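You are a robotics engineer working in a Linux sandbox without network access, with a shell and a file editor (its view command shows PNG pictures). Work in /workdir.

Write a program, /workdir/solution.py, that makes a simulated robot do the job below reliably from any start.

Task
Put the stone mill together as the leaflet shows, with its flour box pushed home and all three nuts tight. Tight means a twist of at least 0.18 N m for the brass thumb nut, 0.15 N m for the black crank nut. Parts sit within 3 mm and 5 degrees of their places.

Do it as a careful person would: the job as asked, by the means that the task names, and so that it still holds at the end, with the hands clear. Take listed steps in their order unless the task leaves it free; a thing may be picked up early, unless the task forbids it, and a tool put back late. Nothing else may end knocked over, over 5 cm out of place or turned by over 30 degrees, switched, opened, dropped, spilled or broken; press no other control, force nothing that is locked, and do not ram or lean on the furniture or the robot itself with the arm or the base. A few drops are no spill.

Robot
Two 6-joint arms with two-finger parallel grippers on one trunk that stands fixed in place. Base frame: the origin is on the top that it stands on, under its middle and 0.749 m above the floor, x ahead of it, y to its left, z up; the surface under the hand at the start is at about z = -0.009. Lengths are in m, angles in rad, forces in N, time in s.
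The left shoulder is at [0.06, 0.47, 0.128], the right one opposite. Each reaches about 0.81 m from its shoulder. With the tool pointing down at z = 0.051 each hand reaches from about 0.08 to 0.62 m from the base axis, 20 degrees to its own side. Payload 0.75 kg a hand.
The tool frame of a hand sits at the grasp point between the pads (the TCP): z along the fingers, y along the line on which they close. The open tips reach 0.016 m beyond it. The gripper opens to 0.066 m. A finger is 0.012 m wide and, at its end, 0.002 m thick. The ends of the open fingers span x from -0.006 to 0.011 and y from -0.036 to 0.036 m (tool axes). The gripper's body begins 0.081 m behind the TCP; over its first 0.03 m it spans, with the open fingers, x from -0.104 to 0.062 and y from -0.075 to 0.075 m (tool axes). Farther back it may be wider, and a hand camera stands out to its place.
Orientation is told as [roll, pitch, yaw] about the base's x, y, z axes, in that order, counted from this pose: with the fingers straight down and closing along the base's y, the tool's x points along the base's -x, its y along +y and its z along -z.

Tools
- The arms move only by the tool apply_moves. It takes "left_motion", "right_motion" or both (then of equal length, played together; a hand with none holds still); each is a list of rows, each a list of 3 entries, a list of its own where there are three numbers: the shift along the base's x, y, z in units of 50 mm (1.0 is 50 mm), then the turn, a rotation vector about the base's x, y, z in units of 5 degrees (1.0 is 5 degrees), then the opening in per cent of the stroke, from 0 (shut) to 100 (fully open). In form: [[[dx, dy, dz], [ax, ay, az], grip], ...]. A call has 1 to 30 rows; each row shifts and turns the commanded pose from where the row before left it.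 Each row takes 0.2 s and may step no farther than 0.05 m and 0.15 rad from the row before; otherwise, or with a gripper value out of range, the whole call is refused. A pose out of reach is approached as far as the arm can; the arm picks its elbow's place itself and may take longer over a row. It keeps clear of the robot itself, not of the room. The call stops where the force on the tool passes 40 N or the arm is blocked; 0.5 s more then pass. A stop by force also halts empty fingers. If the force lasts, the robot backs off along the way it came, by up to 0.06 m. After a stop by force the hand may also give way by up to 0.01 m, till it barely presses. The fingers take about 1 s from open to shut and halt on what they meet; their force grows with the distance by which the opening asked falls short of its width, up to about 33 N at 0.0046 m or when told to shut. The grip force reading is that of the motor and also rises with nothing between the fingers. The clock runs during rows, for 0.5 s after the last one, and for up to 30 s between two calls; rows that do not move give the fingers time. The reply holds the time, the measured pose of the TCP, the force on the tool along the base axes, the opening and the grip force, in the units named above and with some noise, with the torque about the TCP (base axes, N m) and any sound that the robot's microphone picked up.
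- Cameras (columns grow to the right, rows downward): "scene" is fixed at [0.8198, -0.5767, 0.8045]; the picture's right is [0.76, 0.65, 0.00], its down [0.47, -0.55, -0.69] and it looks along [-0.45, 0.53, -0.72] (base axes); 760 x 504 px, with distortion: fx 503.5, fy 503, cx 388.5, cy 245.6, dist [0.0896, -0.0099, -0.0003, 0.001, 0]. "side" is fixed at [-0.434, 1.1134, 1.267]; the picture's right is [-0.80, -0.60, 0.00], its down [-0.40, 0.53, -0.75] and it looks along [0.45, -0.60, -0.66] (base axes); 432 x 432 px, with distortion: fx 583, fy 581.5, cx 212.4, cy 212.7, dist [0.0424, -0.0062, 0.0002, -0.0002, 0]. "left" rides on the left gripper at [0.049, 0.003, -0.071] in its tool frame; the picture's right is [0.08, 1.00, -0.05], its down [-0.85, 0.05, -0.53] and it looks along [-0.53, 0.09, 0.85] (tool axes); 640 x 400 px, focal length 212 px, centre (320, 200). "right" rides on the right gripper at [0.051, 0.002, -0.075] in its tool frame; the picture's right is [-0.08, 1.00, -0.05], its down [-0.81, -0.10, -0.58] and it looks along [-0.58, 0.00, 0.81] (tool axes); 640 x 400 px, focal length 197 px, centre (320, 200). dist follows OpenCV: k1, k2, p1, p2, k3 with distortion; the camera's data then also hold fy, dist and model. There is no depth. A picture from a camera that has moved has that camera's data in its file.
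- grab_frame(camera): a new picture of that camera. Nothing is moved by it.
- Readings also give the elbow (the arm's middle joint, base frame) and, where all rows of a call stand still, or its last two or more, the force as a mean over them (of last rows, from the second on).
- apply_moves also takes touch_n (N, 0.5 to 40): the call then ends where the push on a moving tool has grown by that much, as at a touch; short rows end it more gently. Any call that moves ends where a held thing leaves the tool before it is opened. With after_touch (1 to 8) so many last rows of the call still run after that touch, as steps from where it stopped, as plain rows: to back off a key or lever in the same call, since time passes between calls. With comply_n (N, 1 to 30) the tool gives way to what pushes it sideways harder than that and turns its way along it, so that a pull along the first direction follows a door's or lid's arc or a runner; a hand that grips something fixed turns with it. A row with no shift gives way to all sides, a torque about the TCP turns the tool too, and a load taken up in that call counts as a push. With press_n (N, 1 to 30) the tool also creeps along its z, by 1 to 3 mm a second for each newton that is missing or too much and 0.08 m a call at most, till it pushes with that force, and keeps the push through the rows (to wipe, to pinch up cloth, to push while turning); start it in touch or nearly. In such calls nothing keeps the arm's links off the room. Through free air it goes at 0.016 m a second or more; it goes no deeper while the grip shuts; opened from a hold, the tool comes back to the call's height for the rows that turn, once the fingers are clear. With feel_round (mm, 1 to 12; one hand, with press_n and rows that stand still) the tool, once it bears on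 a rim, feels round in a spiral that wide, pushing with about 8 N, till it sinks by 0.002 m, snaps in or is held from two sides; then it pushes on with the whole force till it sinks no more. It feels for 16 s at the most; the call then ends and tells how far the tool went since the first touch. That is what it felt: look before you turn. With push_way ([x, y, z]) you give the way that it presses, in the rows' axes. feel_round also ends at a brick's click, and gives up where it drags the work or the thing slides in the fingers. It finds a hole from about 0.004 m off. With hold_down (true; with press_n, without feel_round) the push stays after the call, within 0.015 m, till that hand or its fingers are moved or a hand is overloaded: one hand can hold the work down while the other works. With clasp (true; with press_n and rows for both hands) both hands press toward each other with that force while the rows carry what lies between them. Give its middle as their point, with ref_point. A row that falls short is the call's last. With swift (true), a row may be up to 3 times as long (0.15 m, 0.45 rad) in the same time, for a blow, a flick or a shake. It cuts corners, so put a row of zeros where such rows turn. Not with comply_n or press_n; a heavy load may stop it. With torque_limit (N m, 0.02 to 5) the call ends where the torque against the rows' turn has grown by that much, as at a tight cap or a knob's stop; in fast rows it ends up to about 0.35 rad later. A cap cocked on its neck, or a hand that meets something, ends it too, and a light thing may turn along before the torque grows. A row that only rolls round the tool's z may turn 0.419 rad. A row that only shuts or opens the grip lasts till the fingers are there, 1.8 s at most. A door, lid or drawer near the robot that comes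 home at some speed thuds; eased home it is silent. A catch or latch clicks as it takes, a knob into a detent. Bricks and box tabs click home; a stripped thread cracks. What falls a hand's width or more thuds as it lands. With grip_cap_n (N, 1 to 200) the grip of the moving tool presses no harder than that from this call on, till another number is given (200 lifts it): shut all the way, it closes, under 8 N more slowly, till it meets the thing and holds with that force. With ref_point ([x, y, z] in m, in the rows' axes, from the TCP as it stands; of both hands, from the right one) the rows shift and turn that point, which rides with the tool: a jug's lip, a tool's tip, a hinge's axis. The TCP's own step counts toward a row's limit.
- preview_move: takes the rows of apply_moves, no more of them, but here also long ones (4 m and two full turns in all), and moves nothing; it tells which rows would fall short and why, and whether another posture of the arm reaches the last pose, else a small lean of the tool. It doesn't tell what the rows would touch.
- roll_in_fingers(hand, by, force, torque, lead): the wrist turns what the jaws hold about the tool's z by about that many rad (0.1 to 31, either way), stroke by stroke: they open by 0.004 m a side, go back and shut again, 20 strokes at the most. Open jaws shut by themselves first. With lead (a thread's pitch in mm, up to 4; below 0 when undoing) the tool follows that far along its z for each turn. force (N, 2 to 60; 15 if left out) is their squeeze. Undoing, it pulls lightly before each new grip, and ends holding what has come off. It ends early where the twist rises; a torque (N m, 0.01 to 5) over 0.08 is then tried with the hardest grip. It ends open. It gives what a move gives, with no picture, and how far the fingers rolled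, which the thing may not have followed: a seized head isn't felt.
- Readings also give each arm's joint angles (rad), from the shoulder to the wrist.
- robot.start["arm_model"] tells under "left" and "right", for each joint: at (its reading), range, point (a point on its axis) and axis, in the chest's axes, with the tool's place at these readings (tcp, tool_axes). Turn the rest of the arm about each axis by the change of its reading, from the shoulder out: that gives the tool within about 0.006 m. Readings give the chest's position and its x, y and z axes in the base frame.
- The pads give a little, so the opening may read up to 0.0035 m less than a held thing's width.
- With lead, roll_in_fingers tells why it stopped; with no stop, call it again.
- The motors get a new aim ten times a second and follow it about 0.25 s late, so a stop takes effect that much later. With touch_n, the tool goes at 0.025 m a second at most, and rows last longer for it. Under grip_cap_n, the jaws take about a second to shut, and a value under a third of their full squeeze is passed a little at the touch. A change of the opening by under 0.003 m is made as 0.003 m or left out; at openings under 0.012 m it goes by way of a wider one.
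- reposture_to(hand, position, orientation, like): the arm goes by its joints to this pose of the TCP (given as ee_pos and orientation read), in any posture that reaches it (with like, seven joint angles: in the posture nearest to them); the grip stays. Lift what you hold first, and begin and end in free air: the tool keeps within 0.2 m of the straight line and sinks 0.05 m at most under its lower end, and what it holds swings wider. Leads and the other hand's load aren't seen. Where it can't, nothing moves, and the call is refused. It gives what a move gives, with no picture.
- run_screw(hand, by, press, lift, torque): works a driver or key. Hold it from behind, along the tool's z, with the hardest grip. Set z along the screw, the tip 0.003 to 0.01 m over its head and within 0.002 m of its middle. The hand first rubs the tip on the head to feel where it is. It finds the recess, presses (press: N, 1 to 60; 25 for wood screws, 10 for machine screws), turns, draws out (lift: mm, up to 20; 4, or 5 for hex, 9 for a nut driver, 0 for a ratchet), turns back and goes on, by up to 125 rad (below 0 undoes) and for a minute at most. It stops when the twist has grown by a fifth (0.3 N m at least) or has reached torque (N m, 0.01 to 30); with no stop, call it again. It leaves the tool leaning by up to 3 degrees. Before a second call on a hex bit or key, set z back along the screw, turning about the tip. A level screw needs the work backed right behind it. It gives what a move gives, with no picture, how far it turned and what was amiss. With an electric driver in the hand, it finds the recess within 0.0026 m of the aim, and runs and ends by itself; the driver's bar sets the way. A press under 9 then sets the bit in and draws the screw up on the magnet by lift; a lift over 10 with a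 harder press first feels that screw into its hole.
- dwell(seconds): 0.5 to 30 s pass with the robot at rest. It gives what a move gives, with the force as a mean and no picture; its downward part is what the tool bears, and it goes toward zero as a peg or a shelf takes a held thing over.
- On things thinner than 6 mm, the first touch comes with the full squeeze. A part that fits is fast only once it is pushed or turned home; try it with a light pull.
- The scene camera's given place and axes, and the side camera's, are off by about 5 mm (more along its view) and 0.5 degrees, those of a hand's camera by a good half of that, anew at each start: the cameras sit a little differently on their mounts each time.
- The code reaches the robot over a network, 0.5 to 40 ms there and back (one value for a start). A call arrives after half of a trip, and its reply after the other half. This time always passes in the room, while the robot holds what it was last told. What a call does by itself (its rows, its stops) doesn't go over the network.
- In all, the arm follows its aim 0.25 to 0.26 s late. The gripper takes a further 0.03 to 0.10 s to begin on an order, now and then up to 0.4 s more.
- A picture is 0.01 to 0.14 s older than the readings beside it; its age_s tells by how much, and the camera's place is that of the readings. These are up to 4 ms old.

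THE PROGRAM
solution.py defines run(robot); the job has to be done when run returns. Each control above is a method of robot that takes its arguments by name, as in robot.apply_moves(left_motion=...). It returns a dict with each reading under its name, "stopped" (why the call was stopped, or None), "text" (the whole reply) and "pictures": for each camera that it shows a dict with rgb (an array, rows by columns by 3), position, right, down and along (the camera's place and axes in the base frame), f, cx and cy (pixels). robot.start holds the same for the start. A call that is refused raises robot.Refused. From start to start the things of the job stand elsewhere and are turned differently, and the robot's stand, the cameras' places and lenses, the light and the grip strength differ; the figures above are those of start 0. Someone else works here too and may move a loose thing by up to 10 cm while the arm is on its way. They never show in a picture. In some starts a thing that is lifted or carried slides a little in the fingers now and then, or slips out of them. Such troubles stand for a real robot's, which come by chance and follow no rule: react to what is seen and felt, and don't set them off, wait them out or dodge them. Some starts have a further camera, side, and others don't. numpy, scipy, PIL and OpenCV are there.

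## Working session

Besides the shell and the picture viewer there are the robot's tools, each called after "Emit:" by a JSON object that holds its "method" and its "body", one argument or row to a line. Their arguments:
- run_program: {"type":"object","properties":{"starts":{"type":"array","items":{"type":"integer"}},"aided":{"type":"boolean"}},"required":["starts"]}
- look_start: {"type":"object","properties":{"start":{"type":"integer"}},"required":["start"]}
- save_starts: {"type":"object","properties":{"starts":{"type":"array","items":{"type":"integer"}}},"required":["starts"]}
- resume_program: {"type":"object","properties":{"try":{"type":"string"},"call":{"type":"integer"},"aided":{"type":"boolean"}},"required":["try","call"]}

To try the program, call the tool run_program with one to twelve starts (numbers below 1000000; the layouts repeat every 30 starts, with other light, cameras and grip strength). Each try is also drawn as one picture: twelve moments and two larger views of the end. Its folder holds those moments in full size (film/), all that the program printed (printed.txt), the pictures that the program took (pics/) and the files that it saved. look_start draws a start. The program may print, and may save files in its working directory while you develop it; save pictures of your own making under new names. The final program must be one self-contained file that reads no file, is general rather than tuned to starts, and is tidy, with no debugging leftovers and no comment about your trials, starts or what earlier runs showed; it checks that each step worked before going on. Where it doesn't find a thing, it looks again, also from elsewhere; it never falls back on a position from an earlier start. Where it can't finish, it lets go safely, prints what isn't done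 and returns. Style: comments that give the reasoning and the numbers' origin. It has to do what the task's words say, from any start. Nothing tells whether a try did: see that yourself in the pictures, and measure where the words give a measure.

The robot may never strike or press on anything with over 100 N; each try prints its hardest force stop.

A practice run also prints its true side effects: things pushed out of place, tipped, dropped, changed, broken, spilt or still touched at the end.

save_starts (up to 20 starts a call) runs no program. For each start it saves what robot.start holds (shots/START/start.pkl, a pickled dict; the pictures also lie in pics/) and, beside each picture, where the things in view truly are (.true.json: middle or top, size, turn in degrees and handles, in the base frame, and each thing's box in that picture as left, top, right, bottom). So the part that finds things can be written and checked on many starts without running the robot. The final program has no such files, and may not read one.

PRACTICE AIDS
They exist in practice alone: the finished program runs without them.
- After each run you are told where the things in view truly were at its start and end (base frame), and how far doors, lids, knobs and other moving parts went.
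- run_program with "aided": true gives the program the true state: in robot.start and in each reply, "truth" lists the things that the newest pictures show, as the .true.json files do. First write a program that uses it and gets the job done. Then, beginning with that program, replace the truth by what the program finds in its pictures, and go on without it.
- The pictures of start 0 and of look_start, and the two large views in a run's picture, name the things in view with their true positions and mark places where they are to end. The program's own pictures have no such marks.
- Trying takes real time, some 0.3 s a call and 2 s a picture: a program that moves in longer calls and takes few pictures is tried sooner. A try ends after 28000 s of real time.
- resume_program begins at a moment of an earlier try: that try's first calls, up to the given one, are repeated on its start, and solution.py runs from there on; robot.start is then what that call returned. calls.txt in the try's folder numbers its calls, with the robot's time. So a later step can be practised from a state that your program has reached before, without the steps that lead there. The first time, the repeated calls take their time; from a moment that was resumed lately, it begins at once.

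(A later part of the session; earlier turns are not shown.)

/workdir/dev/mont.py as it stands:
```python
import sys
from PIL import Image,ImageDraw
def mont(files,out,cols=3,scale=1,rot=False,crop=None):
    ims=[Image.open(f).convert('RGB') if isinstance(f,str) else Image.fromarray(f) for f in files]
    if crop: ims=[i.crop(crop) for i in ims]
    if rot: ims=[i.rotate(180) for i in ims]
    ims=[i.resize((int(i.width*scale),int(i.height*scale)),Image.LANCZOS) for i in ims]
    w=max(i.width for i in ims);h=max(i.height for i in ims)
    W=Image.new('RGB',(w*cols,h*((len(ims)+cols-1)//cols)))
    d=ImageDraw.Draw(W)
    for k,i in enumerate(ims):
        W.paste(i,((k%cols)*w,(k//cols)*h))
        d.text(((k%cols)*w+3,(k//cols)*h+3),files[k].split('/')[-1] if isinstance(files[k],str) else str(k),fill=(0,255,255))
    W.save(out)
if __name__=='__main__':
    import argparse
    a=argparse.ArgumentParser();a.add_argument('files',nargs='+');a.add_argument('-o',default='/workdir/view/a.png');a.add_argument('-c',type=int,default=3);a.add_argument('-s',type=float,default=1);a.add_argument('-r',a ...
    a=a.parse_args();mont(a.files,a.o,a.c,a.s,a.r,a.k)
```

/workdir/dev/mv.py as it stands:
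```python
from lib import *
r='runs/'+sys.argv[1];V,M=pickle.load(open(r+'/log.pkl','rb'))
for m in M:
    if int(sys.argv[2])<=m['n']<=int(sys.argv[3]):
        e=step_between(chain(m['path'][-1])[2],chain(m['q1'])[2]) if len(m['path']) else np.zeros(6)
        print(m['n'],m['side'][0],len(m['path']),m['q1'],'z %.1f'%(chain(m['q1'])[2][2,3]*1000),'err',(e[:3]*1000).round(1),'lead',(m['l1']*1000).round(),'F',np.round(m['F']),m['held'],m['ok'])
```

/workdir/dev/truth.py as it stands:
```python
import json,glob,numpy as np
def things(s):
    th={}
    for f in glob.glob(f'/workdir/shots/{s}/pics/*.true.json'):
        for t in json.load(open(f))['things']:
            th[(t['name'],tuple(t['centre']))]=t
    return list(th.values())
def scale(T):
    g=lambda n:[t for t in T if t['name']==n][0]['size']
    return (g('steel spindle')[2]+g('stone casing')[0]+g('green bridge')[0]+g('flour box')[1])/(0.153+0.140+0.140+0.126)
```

```bash
cd /workdir && awk '/===== runner/{f=1} /===== casing/{f=0} f' runs/031_start240/out.log | grep -v "anchor\|settle" | cut -c1-170 | head -90; grep "SPINDLE\|EASE crank\|SEEN crank" runs/031_start240/out.log | cut -c1-200
```

```text
[418 897s] ===== runner
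[431 928s]  SPINDLE [ 0.5 -0.4 56.6 -0.1  0.3 51.3] 0.55/104 0.63/54 0.65/137 0.67/51 0.66/139 0.66/140 [([-2.6, 2.0, 57.7], -39, 0)]
[431 928s] REACH runner left cost 5.6 tilt 40 w 60 [113.   -36.    -9.56] -> [375.77  64.02  74.5 ]
[434 935s]   spot runner sup 0.77 n 262 [  0.1  -0.1   1.3   0.1  -0.  161.8] z 1.3 
[434 935s] PRINT At the runner: the runner lies otherwise than planned.
[442 957s]  SPINDLE [ 0.5 -0.2 56.7 -0.1  0.3 54.1] 0.66/54 0.67/53 0.64/60 0.61/41 0.62/69 0.60/75 [([-2.6, 2.0, 57.7], -39, 0)]
[442 957s] REACH runner left cost 5.9 tilt 40 w 60 [113.14 -36.15  -8.28] -> [375.77  64.02  74.5 ]
[445 964s]   spot runner sup 0.78 n 258 [  -0.    -0.1   -0.1   -0.3    0.1 -180. ] z 1.2 
[447 966s]   spot runner sup 0.76 n 310 [-0.   0.2 -0.4  0.   0.   0.1] z 0.7 
[453 973s]   hold sup 0.73 n 331 [-0.1 -0.1 -0.1 -0.1  0.8 -0.2] w 59.5
[458 987s]   hold sup 0.71 n 331 [-0.   0.1  0.1 -0.3  0.1 -0.1] w 59.5
[460 989s]   hold sup 0.71 n 334 [-0.   0.  -0.   0.  -0.  -0.1] w 59.5
[462 994s]     to [  0.6 205.9] err [-0.5 -0.1 -0.6 -0.   0.2  0.2] F [ 1. -1.  6.] 
[463 997s]     to [  0.6 201.3] err [-0.6  0.3 -0.6 -0.1  0.2  0.2] F [ 1. -4.  6.] 
[464 1000s]     to [  0.6 196.7] err [-0.  -0.9 -1.3 -0.2  0.1  0.3] F [-1.  3.  2.] 
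[465 1003s]     to [  0.6 191.5] err [-1.4 -0.9  0.8 -0.2  0.2  0.3] F [ 2. -6.  4.] 
[466 1006s]     to [  0.6 188.3] err [-1.1 -0.8  0.7 -0.2  0.1  0.2] F [ 1. -3.  5.] 
[467 1009s]     to [  0.6 185. ] err [-0.2 -2.   1.8 -0.5 -0.2  0. ] F [ 3. -6.  9.] 
[468 1012s]     to [  0.6 182.8] err [ 0.9 -1.6  4.1 -0.5 -0.4 -0.1] F [ 2. -5.  9.] 
[469 1012s]     to [  0.4 190.7] err [-1.4  1.4 -3.1  0.1  0.4  0.2] F [  0.   0. -11.] 
[470 1012s]   hold sup 0.70 n 324 [-0.1 -0.1 -0.   0.3 -0.2  0.2] w 59.5
[471 1017s]     to [  0.4 183. ] err [ 0.3 -1.   3.8 -0.6 -0.3  0.3] F [  5. -10.  10.] 
[472 1018s]     to [  0.7 190.6] err [-0.6  1.6 -1.1  0.1  0.2  0.3] F [-7. 14. -8.] 
[473 1018s]   hold sup 0.71 n 325 [ 0.  0. -0. -0.  0.  0.] w 59.5
[474 1022s]     to [  0.7 184.4] err [-0.4 -1.   2.  -0.4 -0.   0.1] F [ 2. -3.  6.] 
[475 1025s]     to [  0.7 181.8] err [ 0.8 -0.5  4.4 -0.4 -0.2  0.2] F [ 2. -6. 10.] 
[476 1026s]     to [  1.1 190.1] err [-1.9  1.1 -2.4  0.2  0.6  0.2] F [ -0.   1. -11.] 
[477 1026s]   hold sup 0.70 n 325 [ 0. -0. -0.  0.  0.  0.] w 59.5
[478 1030s]     to [  1.1 183.2] err [-1.4 -0.1  1.7 -0.2  0.2  0.1] F [ 0. -5.  5.] 
[479 1033s]     to [  1.1 179.9] err [-1.6  0.4 -0.5  0.   0.3  0.2] F [ 0. -2.  5.] 
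[480 1035s]     to [  1.  167.5] err [-1.4 -0.5 -1.1 -0.2  0.2  0. ] F [ 1. -4.  4.] 
[481 1036s]     to [  0.6 154.4] err [-0.8 -0.5  0.4 -0.1  0.2  0.3] F [-0. -4.  5.] 
[482 1038s]     to [  0.6 142.8] err [-4.  -3.1  2.4 -0.5  0.2 -0.2] F [-1. -3.  6.] 
[483 1040s]     to [  0.6 133.1] err [-5.8 -4.5  2.7 -0.5  0.5 -0. ] F [-5. -2.  8.] 
[484 1042s]     to [  0.6 123.7] err [-5.7 -4.2  4.3 -0.7  0.3  0.2] F [-10.  -2.  12.] 
[485 1043s]     to [  0.6 115.9] err [-6.6 -3.9  3.9 -0.7  0.4  0.1] F [-10.  -4.  14.] 
[486 1045s]     to [  0.6 107.8] err [-5.4 -4.9  8.8 -0.8 -0.5 -0.2] F [-8. -6. 16.] 
[487 1047s]     to [  0.6 104.3] err [-5.2 -5.7 10.5 -0.8 -0.6 -0.4] F [-9. -7. 17.] 
[488 1048s]     to [  0.5 102.5] err [-4.9 -6.6 11.4 -0.9 -0.6 -0.6] F [-11.  -2.  17.] 
[489 1050s]     to [ -0.2 117.6] err [-5.7 -4.1 -2.5 -0.1  0.6 -0.2] F [ -2.  -0. -12.] 
[490 1050s]   hold sup 0.44 n 272 [ 0.7 -0.1 -0.1  0.6  2.4  0.3] w 59.5
[491 1052s]     to [ -0.2 103. ] err [-5.9 -6.3 11.5 -0.7 -0.7 -0.5] F [-10.  -6.  20.] 
[492 1054s]     to [  1.3 118.2] err [-8.8 -4.7 -3.4 -0.1  0.8 -0.3] F [ -8.   3. -11.] 
[493 1054s]   hold sup 0.46 n 279 [ 0.6 -0.1  0.1  0.7  1.9 -1. ] w 59.5
[494 1056s]     to [  1.3 103.4] err [-8.5 -6.   9.2 -1.3  0.4  1.2] F [-20.   6.  17.] 
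[495 1058s]     to [  0.5 102.5] err [-8.1 -5.5  5.4 -0.8  0.5  0.7] F [-12.  -6.  14.] 
[496 1060s]     to [  0.5 102.5] err [-8.5 -5.   4.8 -0.8  0.5  0.7] F [-13.  -2.  15.] 
[497 1061s]     to [  0.3 111.1] err [-9.6 -4.8 -3.8 -0.2  1.1  0.4] F [ -5.  -3. -13.] 
[498 1061s]   hold sup 0.45 n 307 [ 1.4 -0.1  0.8  1.1  6.9  0.1] w 60.1
[499 1065s]     to [  0.3 101.4] err [-11.7  -4.9   5.5  -1.3   1.    1.4] F [-23.  20.   2.] 
[500 1066s]     to [  0.  110.7] err [-12.   -3.4  -4.3  -0.4   1.9   1.1] F [-18.  16.  -6.] 
[501 1066s]   hold sup 0.33 n 216 [ 3.7 -0.4  5.3  0.5  0.  -0.1] w 59.8
[502 1070s]     to [ 0.  97.4] err [-7.2 -5.9  7.8 -1.3  0.4  0.3] F [-1. -9.  6.] 
[503 1071s]     to [  1.6 109. ] err [-9.9 -5.8 -1.7 -0.5  0.9  0.1] F [-12.   7. -10.] 
[504 1071s]   hold sup 0.33 n 275 [ 0.2 -0.   0.3  0.4  0.1 -0.3] w 59.8
[505 1075s]    STOP apply_moves stopped in row 10 (left hand): the held thing left the tool; the commanded pose is now the measured one
[506 1077s]     to [  1.6 100.6] err [-3.1  1.2  9.1 -0.8  1.4 -1.6] F [-0.  4.  4.] 
[508 1078s]  EASE runner None 47 None [([-11.5, -2.5, 102.3], -23, 9)]
[508 1078s] PRINT At the runner: the runner slipped out of the fingers.
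[518 1098s]  SEEN runner 2 0.62 [ -0.9  -1.7  81.5   0.3   0.6 147.6] [([-4.6, 0.2, 82.0], -31, 0)]
[518 1098s] STATE before casing cpu 309 ['1118556']
[431 928s]  SPINDLE [ 0.5 -0.4 56.6 -0.1  0.3 51.3] 0.55/104 0.63/54 0.65/137 0.67/51 0.66/139 0.66/140 [([-2.6, 2.0, 57.7], -39, 0)]
[442 957s]  SPINDLE [ 0.5 -0.2 56.7 -0.1  0.3 54.1] 0.66/54 0.67/53 0.64/60 0.61/41 0.62/69 0.60/75 [([-2.6, 2.0, 57.7], -39, 0)]
[659 1344s]  SPINDLE [ 0.5 -0.2 57.1 -1.3 -3.2 85.3] 0.48/61 0.44/49 0.48/68 0.41/32 0.46/74 0.58/85 [([-5.7, -2.7, 57.7], -31, 4)]
[1060 2070s]  SPINDLE [  0.4  -0.   56.2   0.1   0.3 140.4] 0.43/82 0.45/66 0.57/97 0.35/47 0.59/132 0.62/140 [([-3.6, 1.1, 57.7], -31, 0)]
[1086 2119s]  EASE crank True 5 [  -0.6   -0.1  186.     0.3    0.3 -130.1] [([-28.2, -28.9, 186.7], -129, 0)]
[1089 2124s]  SEEN crank 1 0.83 [   0.3    0.1  186.6   -0.2    5.4 -129.5] [([-29.2, -30.8, 178.9], -129, 5)]
[1116 2165s]  EASE crank nut True 2 [ -0.1   1.2 202.4  -0.2  -0.  -59.9] [([-3.5, 3.0, 203.2], 102, 0)]
[1119 2169s]  SEEN crank nut 1 0.71 [ -0.4  -0.1 203.2   0.5   0.8 -60.3] [([-3.6, 1.1, 203.2], 102, 1)]
```

```bash
cd /workdir && for s in 251 252 262 240; do echo == $s; grep -B2 "STOP" runs/031_start$s/out.log | grep -v "torque grew" | cut -c1-150 | grep -B2 "STOP" | head -24; done; echo; grep -h "SEEN .* 2 0" runs/0{29,30,31}_*/out.log | sed 's/.*SEEN //' | awk '{n=$1; s=$3; if ($2=="nut") {n=$1 $2; s=$4}; a[n]=a[n] " " s} END {for (k in a) print k, a[k]}' | while read n r; do echo $n $(echo $r | tr ' ' '\n' | sort -n | head -24); done
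```

```text
== 251
[534 1186s] ===== spindle
[534 1186s] REACH spindle left cost 5.2 tilt 50 w 10 [623.    36.    -2.52] -> [386.32  76.61  51.98]
[539 1196s]    STOP apply_moves stopped in row 2 (left hand): the force on the tool passed its limit at 40 N (the readings are from after the stop); t
--
[850 1718s] PRINT At the bridge: the bridge doesn't go on.
[853 1724s]   hold sup 0.80 n 251 [ 0.2 -0.1  0.   0.4 -0.1 -0.2] w 28.8
[854 1727s]    STOP apply_moves stopped in row 4 (left hand): the force on the tool passed its limit at 48 N (the readings are from after the stop); t
[857 1730s]    STOP apply_moves stopped in row 5 (left hand): the force on the tool passed its limit at 42 N (the readings are from after the stop); t
== 252
[386 870s]   settle 1 [ 0.9 -0.1  0.8 -0.1 -0.1 -0.1]
[388 872s]   settle 2 [ 1.1 -0.1 11.1 -0.6 -0.4 -0.1]
[389 874s]    STOP apply_moves stopped in row 4 (left hand): the force on the tool passed its limit at 41 N (the readings are from after the stop); th
--
[439 964s]   settle 5 [ 0.8  0.4  2.2  0.2 -0.2 -0. ]
[441 967s]   settle 2 [ 1.2  1.9 14.6  1.6 -0.2 -0. ]
[442 969s]    STOP apply_moves stopped in row 5 (right hand): the force on the tool passed its limit at 40 N (the readings are from after the stop); t
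== 262
[314 817s]     to [-46.1   8.3] err [-2.6  0.3 -0.8 -0.   0.2 -0.2] F [-20. -13.   4.] push 13
[315 819s]     to [-44.7   8.3] err [ 0.1  0.1 -0.4  0.1 -0.   0. ] F [-24. -17.   2.] push 16
[316 822s]    STOP apply_moves stopped in row 8 (right hand): the force on the tool passed its limit at 40 N (the readings are from after the stop); t
[317 824s]     to [-37.8   8.3] err [-3.1  1.1 -1.  -0.  -0.1  0.7] F [-1. -2. -1.] push 16
[319 826s]    STOP apply_moves stopped in row 5 (right hand): the force on the tool passed its limit at 40 N (the readings are from after the stop); t
== 240
[504 1071s]   anchor [-0.3  0.7 -0.1 -0.3  0.1  0.1]
[504 1071s]   hold sup 0.33 n 275 [ 0.2 -0.   0.3  0.4  0.1 -0.3] w 59.8
[505 1075s]    STOP apply_moves stopped in row 10 (left hand): the held thing left the tool; the commanded pose is now the measured one

runner 0.55 0.58 0.58 0.60 0.62 0.64 0.64 0.70
spindle 0.23 0.29 0.63
bed 0.52
pillar 0.15 0.34 0.37 0.58 0.66 0.66 0.67 0.68 0.72 0.73 0.74 0.75 0.76 0.76 0.77
bush 0.44 0.52 0.55 0.57 0.61 0.64
box 0.46 0.51 0.51 0.52 0.52 0.53 0.54 0.54 0.55 0.55 0.55 0.56 0.56 0.56 0.56 0.56 0.57 0.57 0.58 0.59 0.59 0.60 0.60 0.60
bridge 0.58 0.58 0.60 0.60 0.67 0.70 0.70 0.72 0.74 0.74 0.76
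crank 0.69
cranknut 0.59 0.59 0.59 0.60 0.61 0.61 0.61 0.61 0.65 0.65 0.67 0.70
thumbnut 0.07 0.09 0.12 0.14 0.15 0.16 0.17 0.18 0.20 0.22 0.25 0.28 0.64 0.66 0.66 0.67 0.68 0.68 0.69 0.69 0.71 0.71 0.71 0.72
```

```bash
cd /workdir && grep "SEEN \(spindle 2 0.2\|bush 2 0.4\|pillar 2 0.3\|thumb nut 2 0.2\)" runs/0{29,30,31}_*/out.log | cut -c1-190; python dev/mv.py 031_start251 535 541; sed -n '/^539 /p' runs/031_start251/texts.log | cut -c1-400; sed -n 1,40p dev/det4.py | cut -c1-260; cat dev/lib.py | cut -c1-200 | head -30; cat dev/ed.py
```

```text
runs/029_start180/out.log:[425 854s]  SEEN bush 2 0.44 [  0.4  -1.3  59.6   0.3   5.4 -75.4] [([-3.9, 0.2, 58.6], 76, 14)]
runs/029_start199/out.log:[896 1617s]  SEEN thumb nut 2 0.25 [ -1.4  56.4 170.2   0.7  -2.1 -45.4] [([-8.0, 32.7, 163.3], 126, 180), ([0.7, -55.4, 163.3], 137, 0)]
runs/030_start221/out.log:[517 1046s]  SEEN spindle 2 0.29 [  0.6   0.2  56.   -0.1   0.7 -91.1] [([-1.9, 10.7, 82.9], 103, 90)]
runs/030_start221/out.log:[550 1096s]  SEEN spindle 2 0.23 [  1.3   0.7  56.    0.2   1.  -84.5] [([-1.9, 10.7, 82.9], 103, 90)]
runs/030_start222/out.log:[1091 2132s]  SEEN thumb nut 2 0.20 [ -2.1  56.1 179.4   6.1  -2.9  -0.3] [([-5.9, -53.7, 164.0], -88, 0)]
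runs/030_start224/out.log:[977 1871s]  SEEN thumb nut 2 0.28 [  0.4 -55.5 175.8   9.6   2.2  29.7] [([1.4, -39.2, 159.7], 164, 90)]
runs/030_start224/out.log:[983 1880s]  SEEN thumb nut 2 0.22 [  1.2 -55.8 170.1  -0.9   4.5  29.9] [([1.4, -39.2, 159.7], 164, 90)]
runs/031_start259/out.log:[1047 1961s]  SEEN pillar 2 0.34 [ -0.7  53.  161.6   1.1   2.  -30.2] [([1.4, -55.6, 110.4], -72, 0)]
runs/031_start259/out.log:[1070 1994s]  SEEN pillar 2 0.37 [ -0.5  56.6 163.3   0.1   0.3 -30.6] [([1.4, -55.6, 110.4], -72, 0)]
535 l 5 [-0.86  0.56  0.95 -0.03  1.62 -1.95] z 43.9 err [-0.   0.3 -2.9] lead [  0.  -5. -17.  -0.   7.  -0.] F [-16.  20.  -8.] None True
536 l 0 [-0.86  0.56  0.95 -0.03  1.63 -1.95] z 44.0 err [0. 0. 0.] lead [  0.  -8. -13.   1.   3.   1.] F [-12.  13.  -4.] None True
537 l 18 [-0.55  0.88  0.53 -0.46  0.98 -2.53] z 65.8 err [ 0.3 -1.7 -4.3] lead [  5. -27.  20. -10. -19.  13.] F [-30.  16.  -8.] None True
539 l 2 [-0.55  0.85  0.58 -0.47  0.95 -2.51] z 68.4 err [-0.3  0.3  8.3] lead [  3. -60.  24. -10. -26.  17.] F [-30.  18.  -8.] None False
541 l 5 [-0.55  0.84  0.57 -0.47  0.96 -2.52] z 74.8 err [-1.1  0.   4.6] lead [ -0. -47. -16.   2.   3.  -5.] F [ 33. -20.   7.] None True
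539 apply_moves {'left_motion': 2} ['stops so far: 1, the hardest at 40 N', 'stopped in row 2 (left hand): the force on the tool passed its limit at 40 N (the readings are from after the stop); the commanded pose is now the measured one']
# replay identify() on a logged run: det4.py run n0 n1 [names]
exec(open('/workdir/dev/lib.py').read())
def replay(r,n0,n1,state=0):
    V,M=pickle.load(open(r+'/log.pkl','rb'))
    J=Job.__new__(Job);J.__dict__.update(Up(open(sorted(glob.glob(r+'/state_*.pkl'),key=lambda f:int(f.split('_')[-1][:-4]))[state],'rb')).load())
    R=Rec.__new__(Rec);R.r=r;R.J=J;V=[v for v in V if n0<=v['n']<=n1]
    J.loose=[body(b) for b in V[-1]['loose']];J.mill=[body(b) for b in V[-1]['mill'] if b[0]!='x'];out=[]
    for v in V:
        a=J.arms[v['side']=='right'];w=R.view(v,a.corrected(v['told'],v['told_pose'],a.errors)@a.mount if v['n']<110 else None)
        if v['n']<110 and J.anchor(w) is None: continue
        out.append(w)
    return J,out
if __name__=='__main__':
    r='runs/'+sys.argv[1];J,views=replay(r,int(sys.argv[2]),int(sys.argv[3]));T=true_bodies(truth.things(int(r.split('start')[1])%30),J.scale)
    L=J.carve(views);g=table_grid(CELL,J.table)
    for t in T:
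        if t.name in('spindle','leaflet'):continue
        m=laid_down(t.name,J.scale);pl=likely_places(L[MATERIALS.get(t.name,0)],m)
        rank=[k for k,i in enumerate(pl) if norm(g[i][:2]-t.middle[:2])<.018]
        print(t.name,'rank',rank[:1],'of',len(pl),'score %.2f'%J.match(m.at(shift(*t.middle[:2],J.table)@m.pose),views,.015))
    mont([np.uint8(255*np.sqrt(np.dstack([L[0,k],L[1,k],L[3,k]])))[90:380,100:500][::-1,::-1].repeat(2,0).repeat(2,1) for k in (0,)],'view/a.png',1)
import glob,sys,pickle,time
sys.path.insert(0,'/workdir/dev')
for _f in sorted(glob.glob('/workdir/src/*.py')): exec(compile(open(_f).read(),_f,'exec'))
from mont import mont
import truth
np.set_printoptions(precision=2,suppress=True,linewidth=220)
def overlay(view,bodies,others=(),k=3,crop=None,rot=True,pad=12,size=None):
    P=[view.project(view.edges(b,[*others,*[o for o in bodies if o is not b]])[0]) for b in bodies]
    if crop=='auto':
        A=np.vstack(P)
        if len(A)==0: A=np.array([[0,0],view.size])
        c=(A.min(0)+A.max(0))/2;h=min((A.max(0)-A.min(0)).max()/2+pad,199)
        c=np.clip(c,h,view.size-h);crop=(int(c[0]-h),int(c[1]-h),int(c[0]-h)+int(2*h),int(c[1]-h)+int(2*h))
    if crop is None: crop=(0,0,*view.size)
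    im=view.picture['rgb'].astype(np.float32)[crop[1]:crop[3],crop[0]:crop[2]]
    if size: k=size/max(im.shape[:2])
    im=cv2.resize(im,None,fx=k,fy=k,interpolation=cv2.INTER_CUBIC).clip(0,255)
    im=(255*(im/255)**0.8).astype(np.uint8)
    for i,p in enumerate(P):
        for u in (p-crop[:2]+0.5)*k-0.5: cv2.circle(im,(int(round(u[0]*8)),int(round(u[1]*8))),6,[(0,255,0),(255,0,255),(0,255,255),(255,255,0)][i%4],-1,cv2.LINE_AA,3)
    return np.ascontiguousarray(im[::-1,::-1]) if rot and view.size[0]==640 else im
from scipy.spatial import cKDTree
R0=np.diag([-1.,1,-1])
def rpose(r,h): return make_pose(Rotation.from_euler('xyz',r[h+'_orientation']).as_matrix()@R0,r[h+'_ee_pos'])
def coarse(v,b,reach=40,rolls=(-4,-2,0,2,4),zooms=(0.94,0.97,1,1.03,1.06)):
    best=(-1,b.pose)
    ax=unit(b.middle-v.eye)
    for r in rolls:
        for z in zooms:
            P=shift(*v.eye)@nudged(np.eye(4),np.r_[(z-1)*(b.middle-v.eye),ax*r*DEG])@shift(*-v.eye)@b.pose
def sub(f,a,b):
    f='/workdir/'+f;s=open(f).read(); assert s.count(a)==1,(f,a,s.count(a)); open(f,'w').write(s.replace(a,b))
def between(f,a,b,new):
    f='/workdir/'+f;s=open(f).read(); assert s.count(a)==1,(f,a,s.count(a)); i=s.index(a); j=s.index(b,i+1) if b else len(s); open(f,'w').write(s[:i]+new+s[j:])
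```

```bash
cd /workdir && grep -A3 "isn't where" runs/0{27,29,31}_*/out.log | grep "TRACKED" | grep -v "TRACKED box\|259" | cut -c1-210 | head; grep "TRACKED\|FOUND" runs/0{27,29,30,31}_*/out.log | grep -v "TRACKED box\|259" | cut -c1-170 | head -20; grep -n "class Rec" -A16 dev/lib.py | cut -c1-260; sed -n '/^\[7[5-8][0-9] /p' runs/031_start251/out.log | cut -c1-190 | tail -22
```

```text
runs/031_start252/out.log-[172 493s] TRACKED casing [137. 155.   0.] casing [ 83.   207.    16.62] [([0.076, 0.21, 0.017], 163.0, 0, [-0.005, 0.039])]
runs/031_start261/out.log-[190 532s] TRACKED runner [194.  72.   0.] runner [99.   48.    3.86] [([0.106, 0.049, 0.004], -81.0, 0, [-0.005, 0.014])]
runs/031_start262/out.log-[386 966s] TRACKED bed [ 225. -350.   -0.] bed [ 263.   -309.     -0.77] [([0.27, -0.308, 0.001], 44.0, 0, [-0.008, 0.009])]
runs/031_start251/out.log:[247 650s] TRACKED thumb nut [0. 0. 0.] thumb nut [ 172.   -265.      1.17] [([0.177, -0.264, 0.003], 23.0, 0, [-0.005, 0.011]), ([0.36, -0.204,
runs/031_start252/out.log:[172 493s] TRACKED casing [137. 155.   0.] casing [ 83.   207.    16.62] [([0.076, 0.21, 0.017], 163.0, 0, [-0.005, 0.039])]
runs/031_start261/out.log:[190 532s] TRACKED runner [194.  72.   0.] runner [99.   48.    3.86] [([0.106, 0.049, 0.004], -81.0, 0, [-0.005, 0.014])]
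runs/031_start262/out.log:[386 966s] TRACKED bed [ 225. -350.   -0.] bed [ 263.   -309.     -0.77] [([0.27, -0.308, 0.001], 44.0, 0, [-0.008, 0.009])]
131:class Rec:
132-    """a recorded survey run"""
133-    def __init__(s,r,cls=None):
134-        s.r=r;s.views,_=pickle.load(open(r+'/log.pkl','rb'));s.extra=pickle.load(open(r+'/extra.pkl','rb'));s.n=int(r.split('start')[1])
135-        cls=cls or Surveyor;J=s.J=cls.__new__(cls);J.__dict__.update(Up(open(sorted(glob.glob(r+'/state_*.pkl'),key=lambda f:int(f.split('_')[-1][:-4]))[0],'rb')).load())
136-        s.truth=true_bodies(s.extra['truth'],J.scale)
137-    def view(s,v,pose=None):
138-        V=logged_view(s.r,v);V.n=v['n']
139-        if pose is not None: V.blockers[0].pose=pose@inverse(V.pose)@V.blockers[0].pose;V.pose=pose
140-        o=s.J.arms[v['side']=='left'];sh,el,t=o.frames(v['other'][0])
141-        V.blockers+=[Body('g',gripper_shape(round(v['other'][1]*1000)),t),Body('f',LINK,el),Body('u',LINK,sh@turn(1,.2))]
142-        return V
143-    def survey(s):
144-        D={v['n']:v for v in s.views};return [s.view(D[n],P) for n,P in s.extra['views']]
145-    def fixed(s): return [View(load_pic(s.r,n,c)) for n,c in zip(s.extra['fixed'],('scene','side'))]
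[765 1585s]   settle 1 [-0.2 -0.9  0.9  0.1  0.2  0.1]
[766 1588s]     to [  0.  172.4] err [-0.2  0.5 -0.7  0.1  0.1  0. ] F [ 11. -11.   5.] 
[767 1591s]     to [  0.  167.7] err [-0.6 -0.3  2.4 -0.1 -0.   0.1] F [ 12. -11.   6.] 
[768 1594s]     to [  0.  165.9] err [-0.7  1.  -1.3  0.2  0.2  0. ] F [-6.  4. -2.] 
[769 1595s]     to [  0.  152.6] err [-0.3 -0.2  0.6  0.1  0.1  0.2] F [ 2. -1.  7.] 
[770 1597s]     to [  0.  141.2] err [-0.4 -0.7  0.6 -0.1  0.1  0.3] F [ 2. -3.  8.] 
[771 1599s]     to [  0.  129.7] err [-0.6  0.4  0.3  0.   0.1  0.3] F [ 3. -2.  7.] 
[772 1600s]     to [  0. 118.] err [-0.4 -0.4 -0.6  0.   0.2  0. ] F [ 2. -4.  6.] 
[773 1603s]     to [  0.  113.4] err [-0.6  0.4 -0.9  0.1  0.2 -0.3] F [-0. -0.  5.] 
[774 1606s]     to [ -0.  108.5] err [-0.4 -0.5  1.5 -0.1  0.2  0.1] F [ 3. -2.  9.] 
[775 1606s]   anchor [ 0.6 -0.1  0.2 -0.1  0.1 -0.3]
[775 1606s]   hold sup 0.76 n 110 [ 0.3 -0.1  0.  -0.1  0.4 -0. ] w 19.6
[775 1606s]  EASE pillar True 10 [  0.1  55.  110.2  -0.5   0.6  14.8] [([5.1, -56.8, 112.4], 12, 0), ([4.9, 56.1, 112.4], 91, 0)]
[776 1609s]    SOUND heard: thud
[778 1610s]   anchor [ 0.2  0.1  2.2 -0.1 -0.1  0.5]
[778 1610s]  SEEN pillar 1 0.82 [ -0.3  55.7 112.   -0.5  -0.6  14.7] [([3.9, 56.1, 112.4], 94, 0)]
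[778 1610s] STATE before bridge cpu 410 ['1253968']
[778 1610s] ===== bridge
[788 1628s]   anchor None
[788 1628s]   anchor None
[788 1628s]  SPINDLE [-0.1 -0.2 59.1  0.3 -3.1  4.4] 0.58/4 0.58/5 0.56/10 0.50/-25 0.53/27 0.53/36 [([0.6, -0.6, 58.4], 3, 4)]
[788 1628s] REACH bridge left cost 3.5 tilt -20 w 29 [132.    20.    -6.67] -> [386.32  76.61 152.68]
```

```bash
cd /workdir && ls runs/031_start251/pics | grep "0*7[78]" | grep png; cat dev/pics.py | cut -c1-250; sed -n '/^77[4-8] /p' runs/031_start251/texts.log | cut -c1-250; python dev/pics.py 031_start251 775 778 783 788 w640 c2
```

```text
1078_left.png
1178_right.png
1278_left.png
1778_right.png
1781_right.png
1789_left.png
774_left.png
777_left.png
779_left.png
# usage: pics.py run n[:x0,y0,x1,y1] ... ; montage of the raw pictures of these calls
import sys,glob,json,numpy as np,cv2
sys.path.insert(0,'/workdir/dev')
from mont import mont
from PIL import Image
def path(run,n):
    calls=[int(l.split()[0]) for l in open(f'{run}/calls.txt') if 'grab' in l]
    fs=sorted([x for x in glob.glob(f'{run}/pics/*.png') if '/000_' not in x],key=lambda x:int(x.split('/')[-1].split('_')[0]))
    return fs[calls.index(n)-len(calls)]
if __name__=='__main__':
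    ims=[];run=None;W=760;cols=2
    for a in sys.argv[1:]:
        if 'start' in a: run='/workdir/runs/'+a.split('/')[-1];continue
        if a[0]=='w': W=int(a[1:]);continue
        if a[0]=='c': cols=int(a[1:]);continue
        n,*c=a.split(':');im=np.array(Image.open(path(run,int(n))).convert('RGB'))
        if im.shape[1]==640: im=im[::-1,::-1]
        if c: x0,y0,x1,y1=map(int,c[0].split(','));im=im[y0:y1,x0:x1]
        k=W/im.shape[1];im=cv2.resize(im,None,fx=k,fy=k,interpolation=cv2.INTER_CUBIC)
        im=(255*(im/255)**0.7).astype(np.uint8);cv2.putText(im,run[-3:]+':'+n,(20,14),0,.45,(0,255,255));ims.append(im)
    mont(ims,'/workdir/view/a.png',cols)
774 apply_moves {'left_motion': 12} ['stops so far: 1, the hardest at 40 N']
776 apply_moves {'left_motion': 2} ['heard: thud', 'stops so far: 1, the hardest at 40 N']
777 apply_moves {'left_motion': 4} ['stops so far: 1, the hardest at 40 N']Traceback (most recent call last):
  File "/workdir/dev/pics.py", line 16, in <module>
    n,*c=a.split(':');im=np.array(Image.open(path(run,int(n))).convert('RGB'))
                                             ~~~~^^^^^^^^^^^^
  File "/workdir/dev/pics.py", line 9, in path
    return fs[calls.index(n)-len(calls)]
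              ~~~~~~~~~~~^^^
ValueError: 783 is not in list
```

View /workdir/view/a.png

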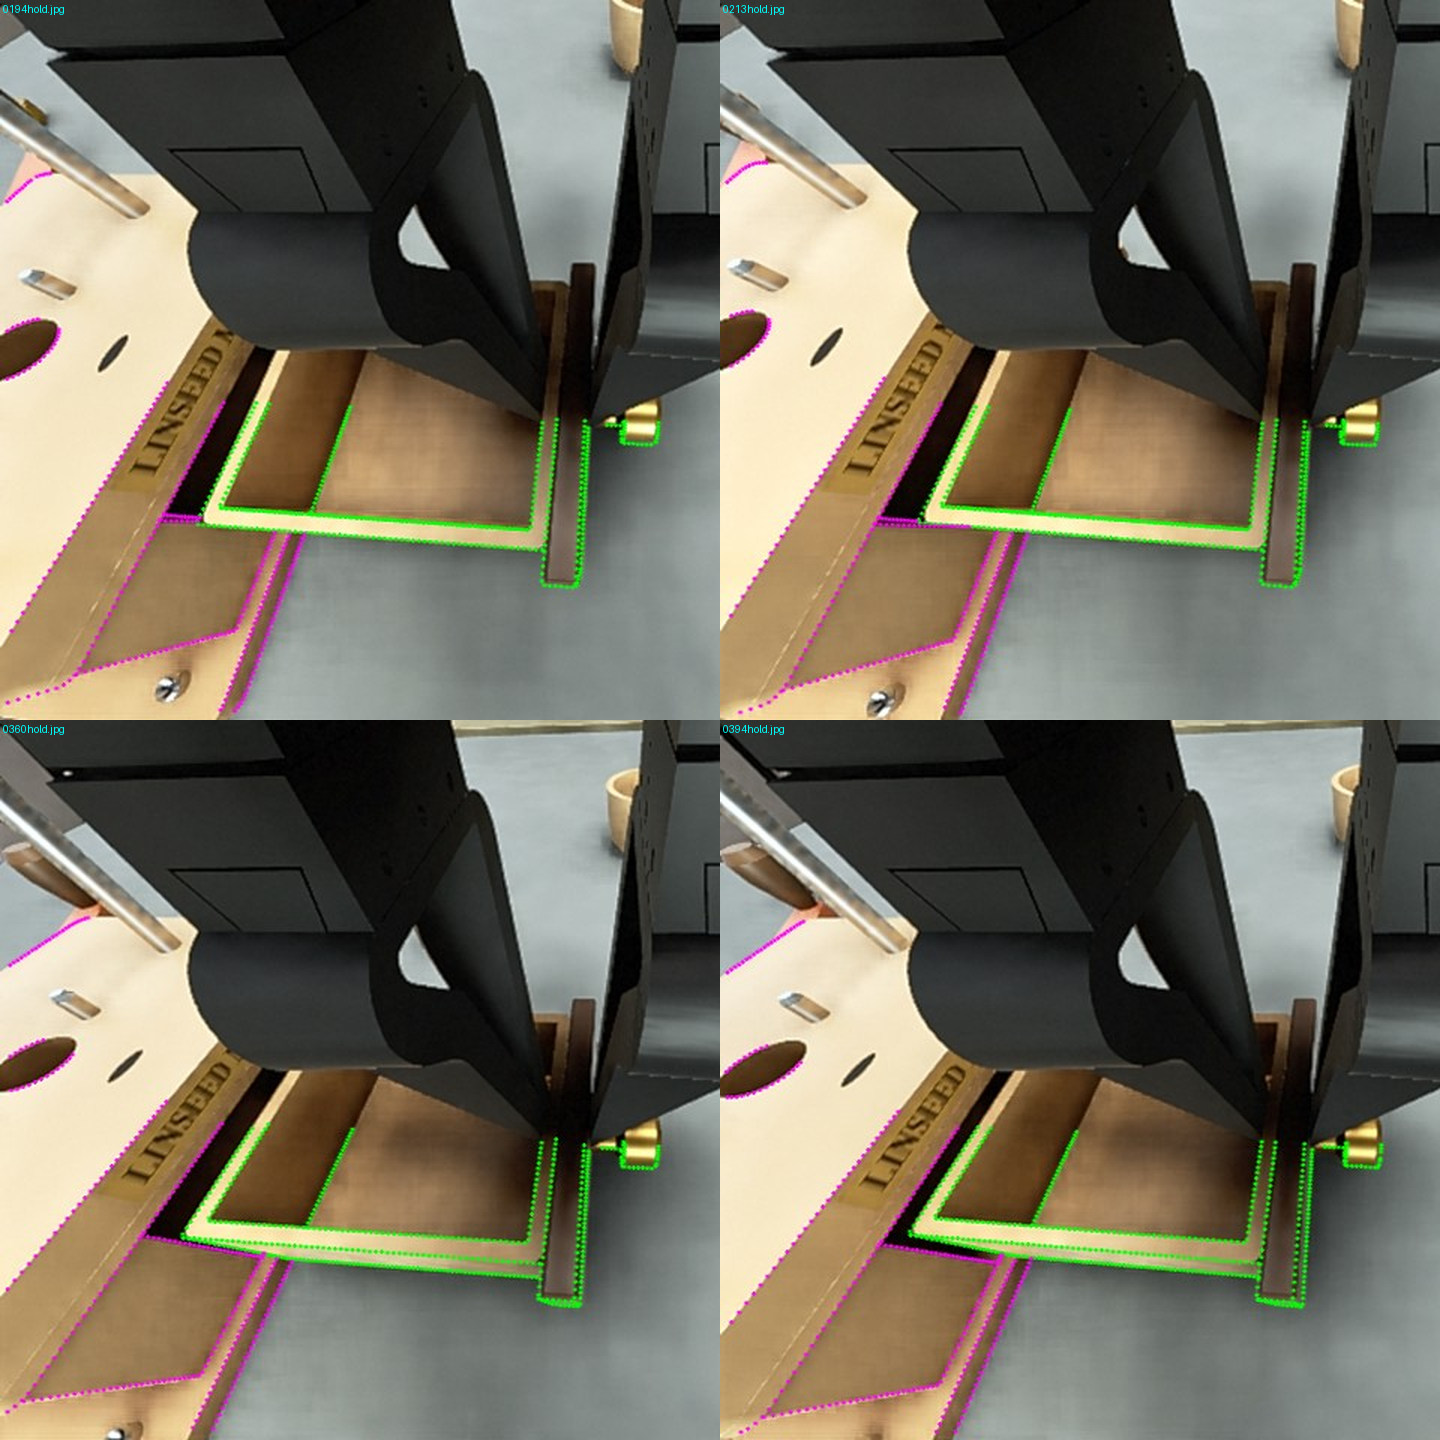

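```bash
cd /workdir && N=$(grep grab runs/031_start251/calls.txt | awk '$1>=775 && $1<=788 {print $1}' | tr '\n' ' '); echo $N; python dev/pics.py 031_start251 $N w640 c2 && echo ok
```

```text
775 778 784 788
ok
```

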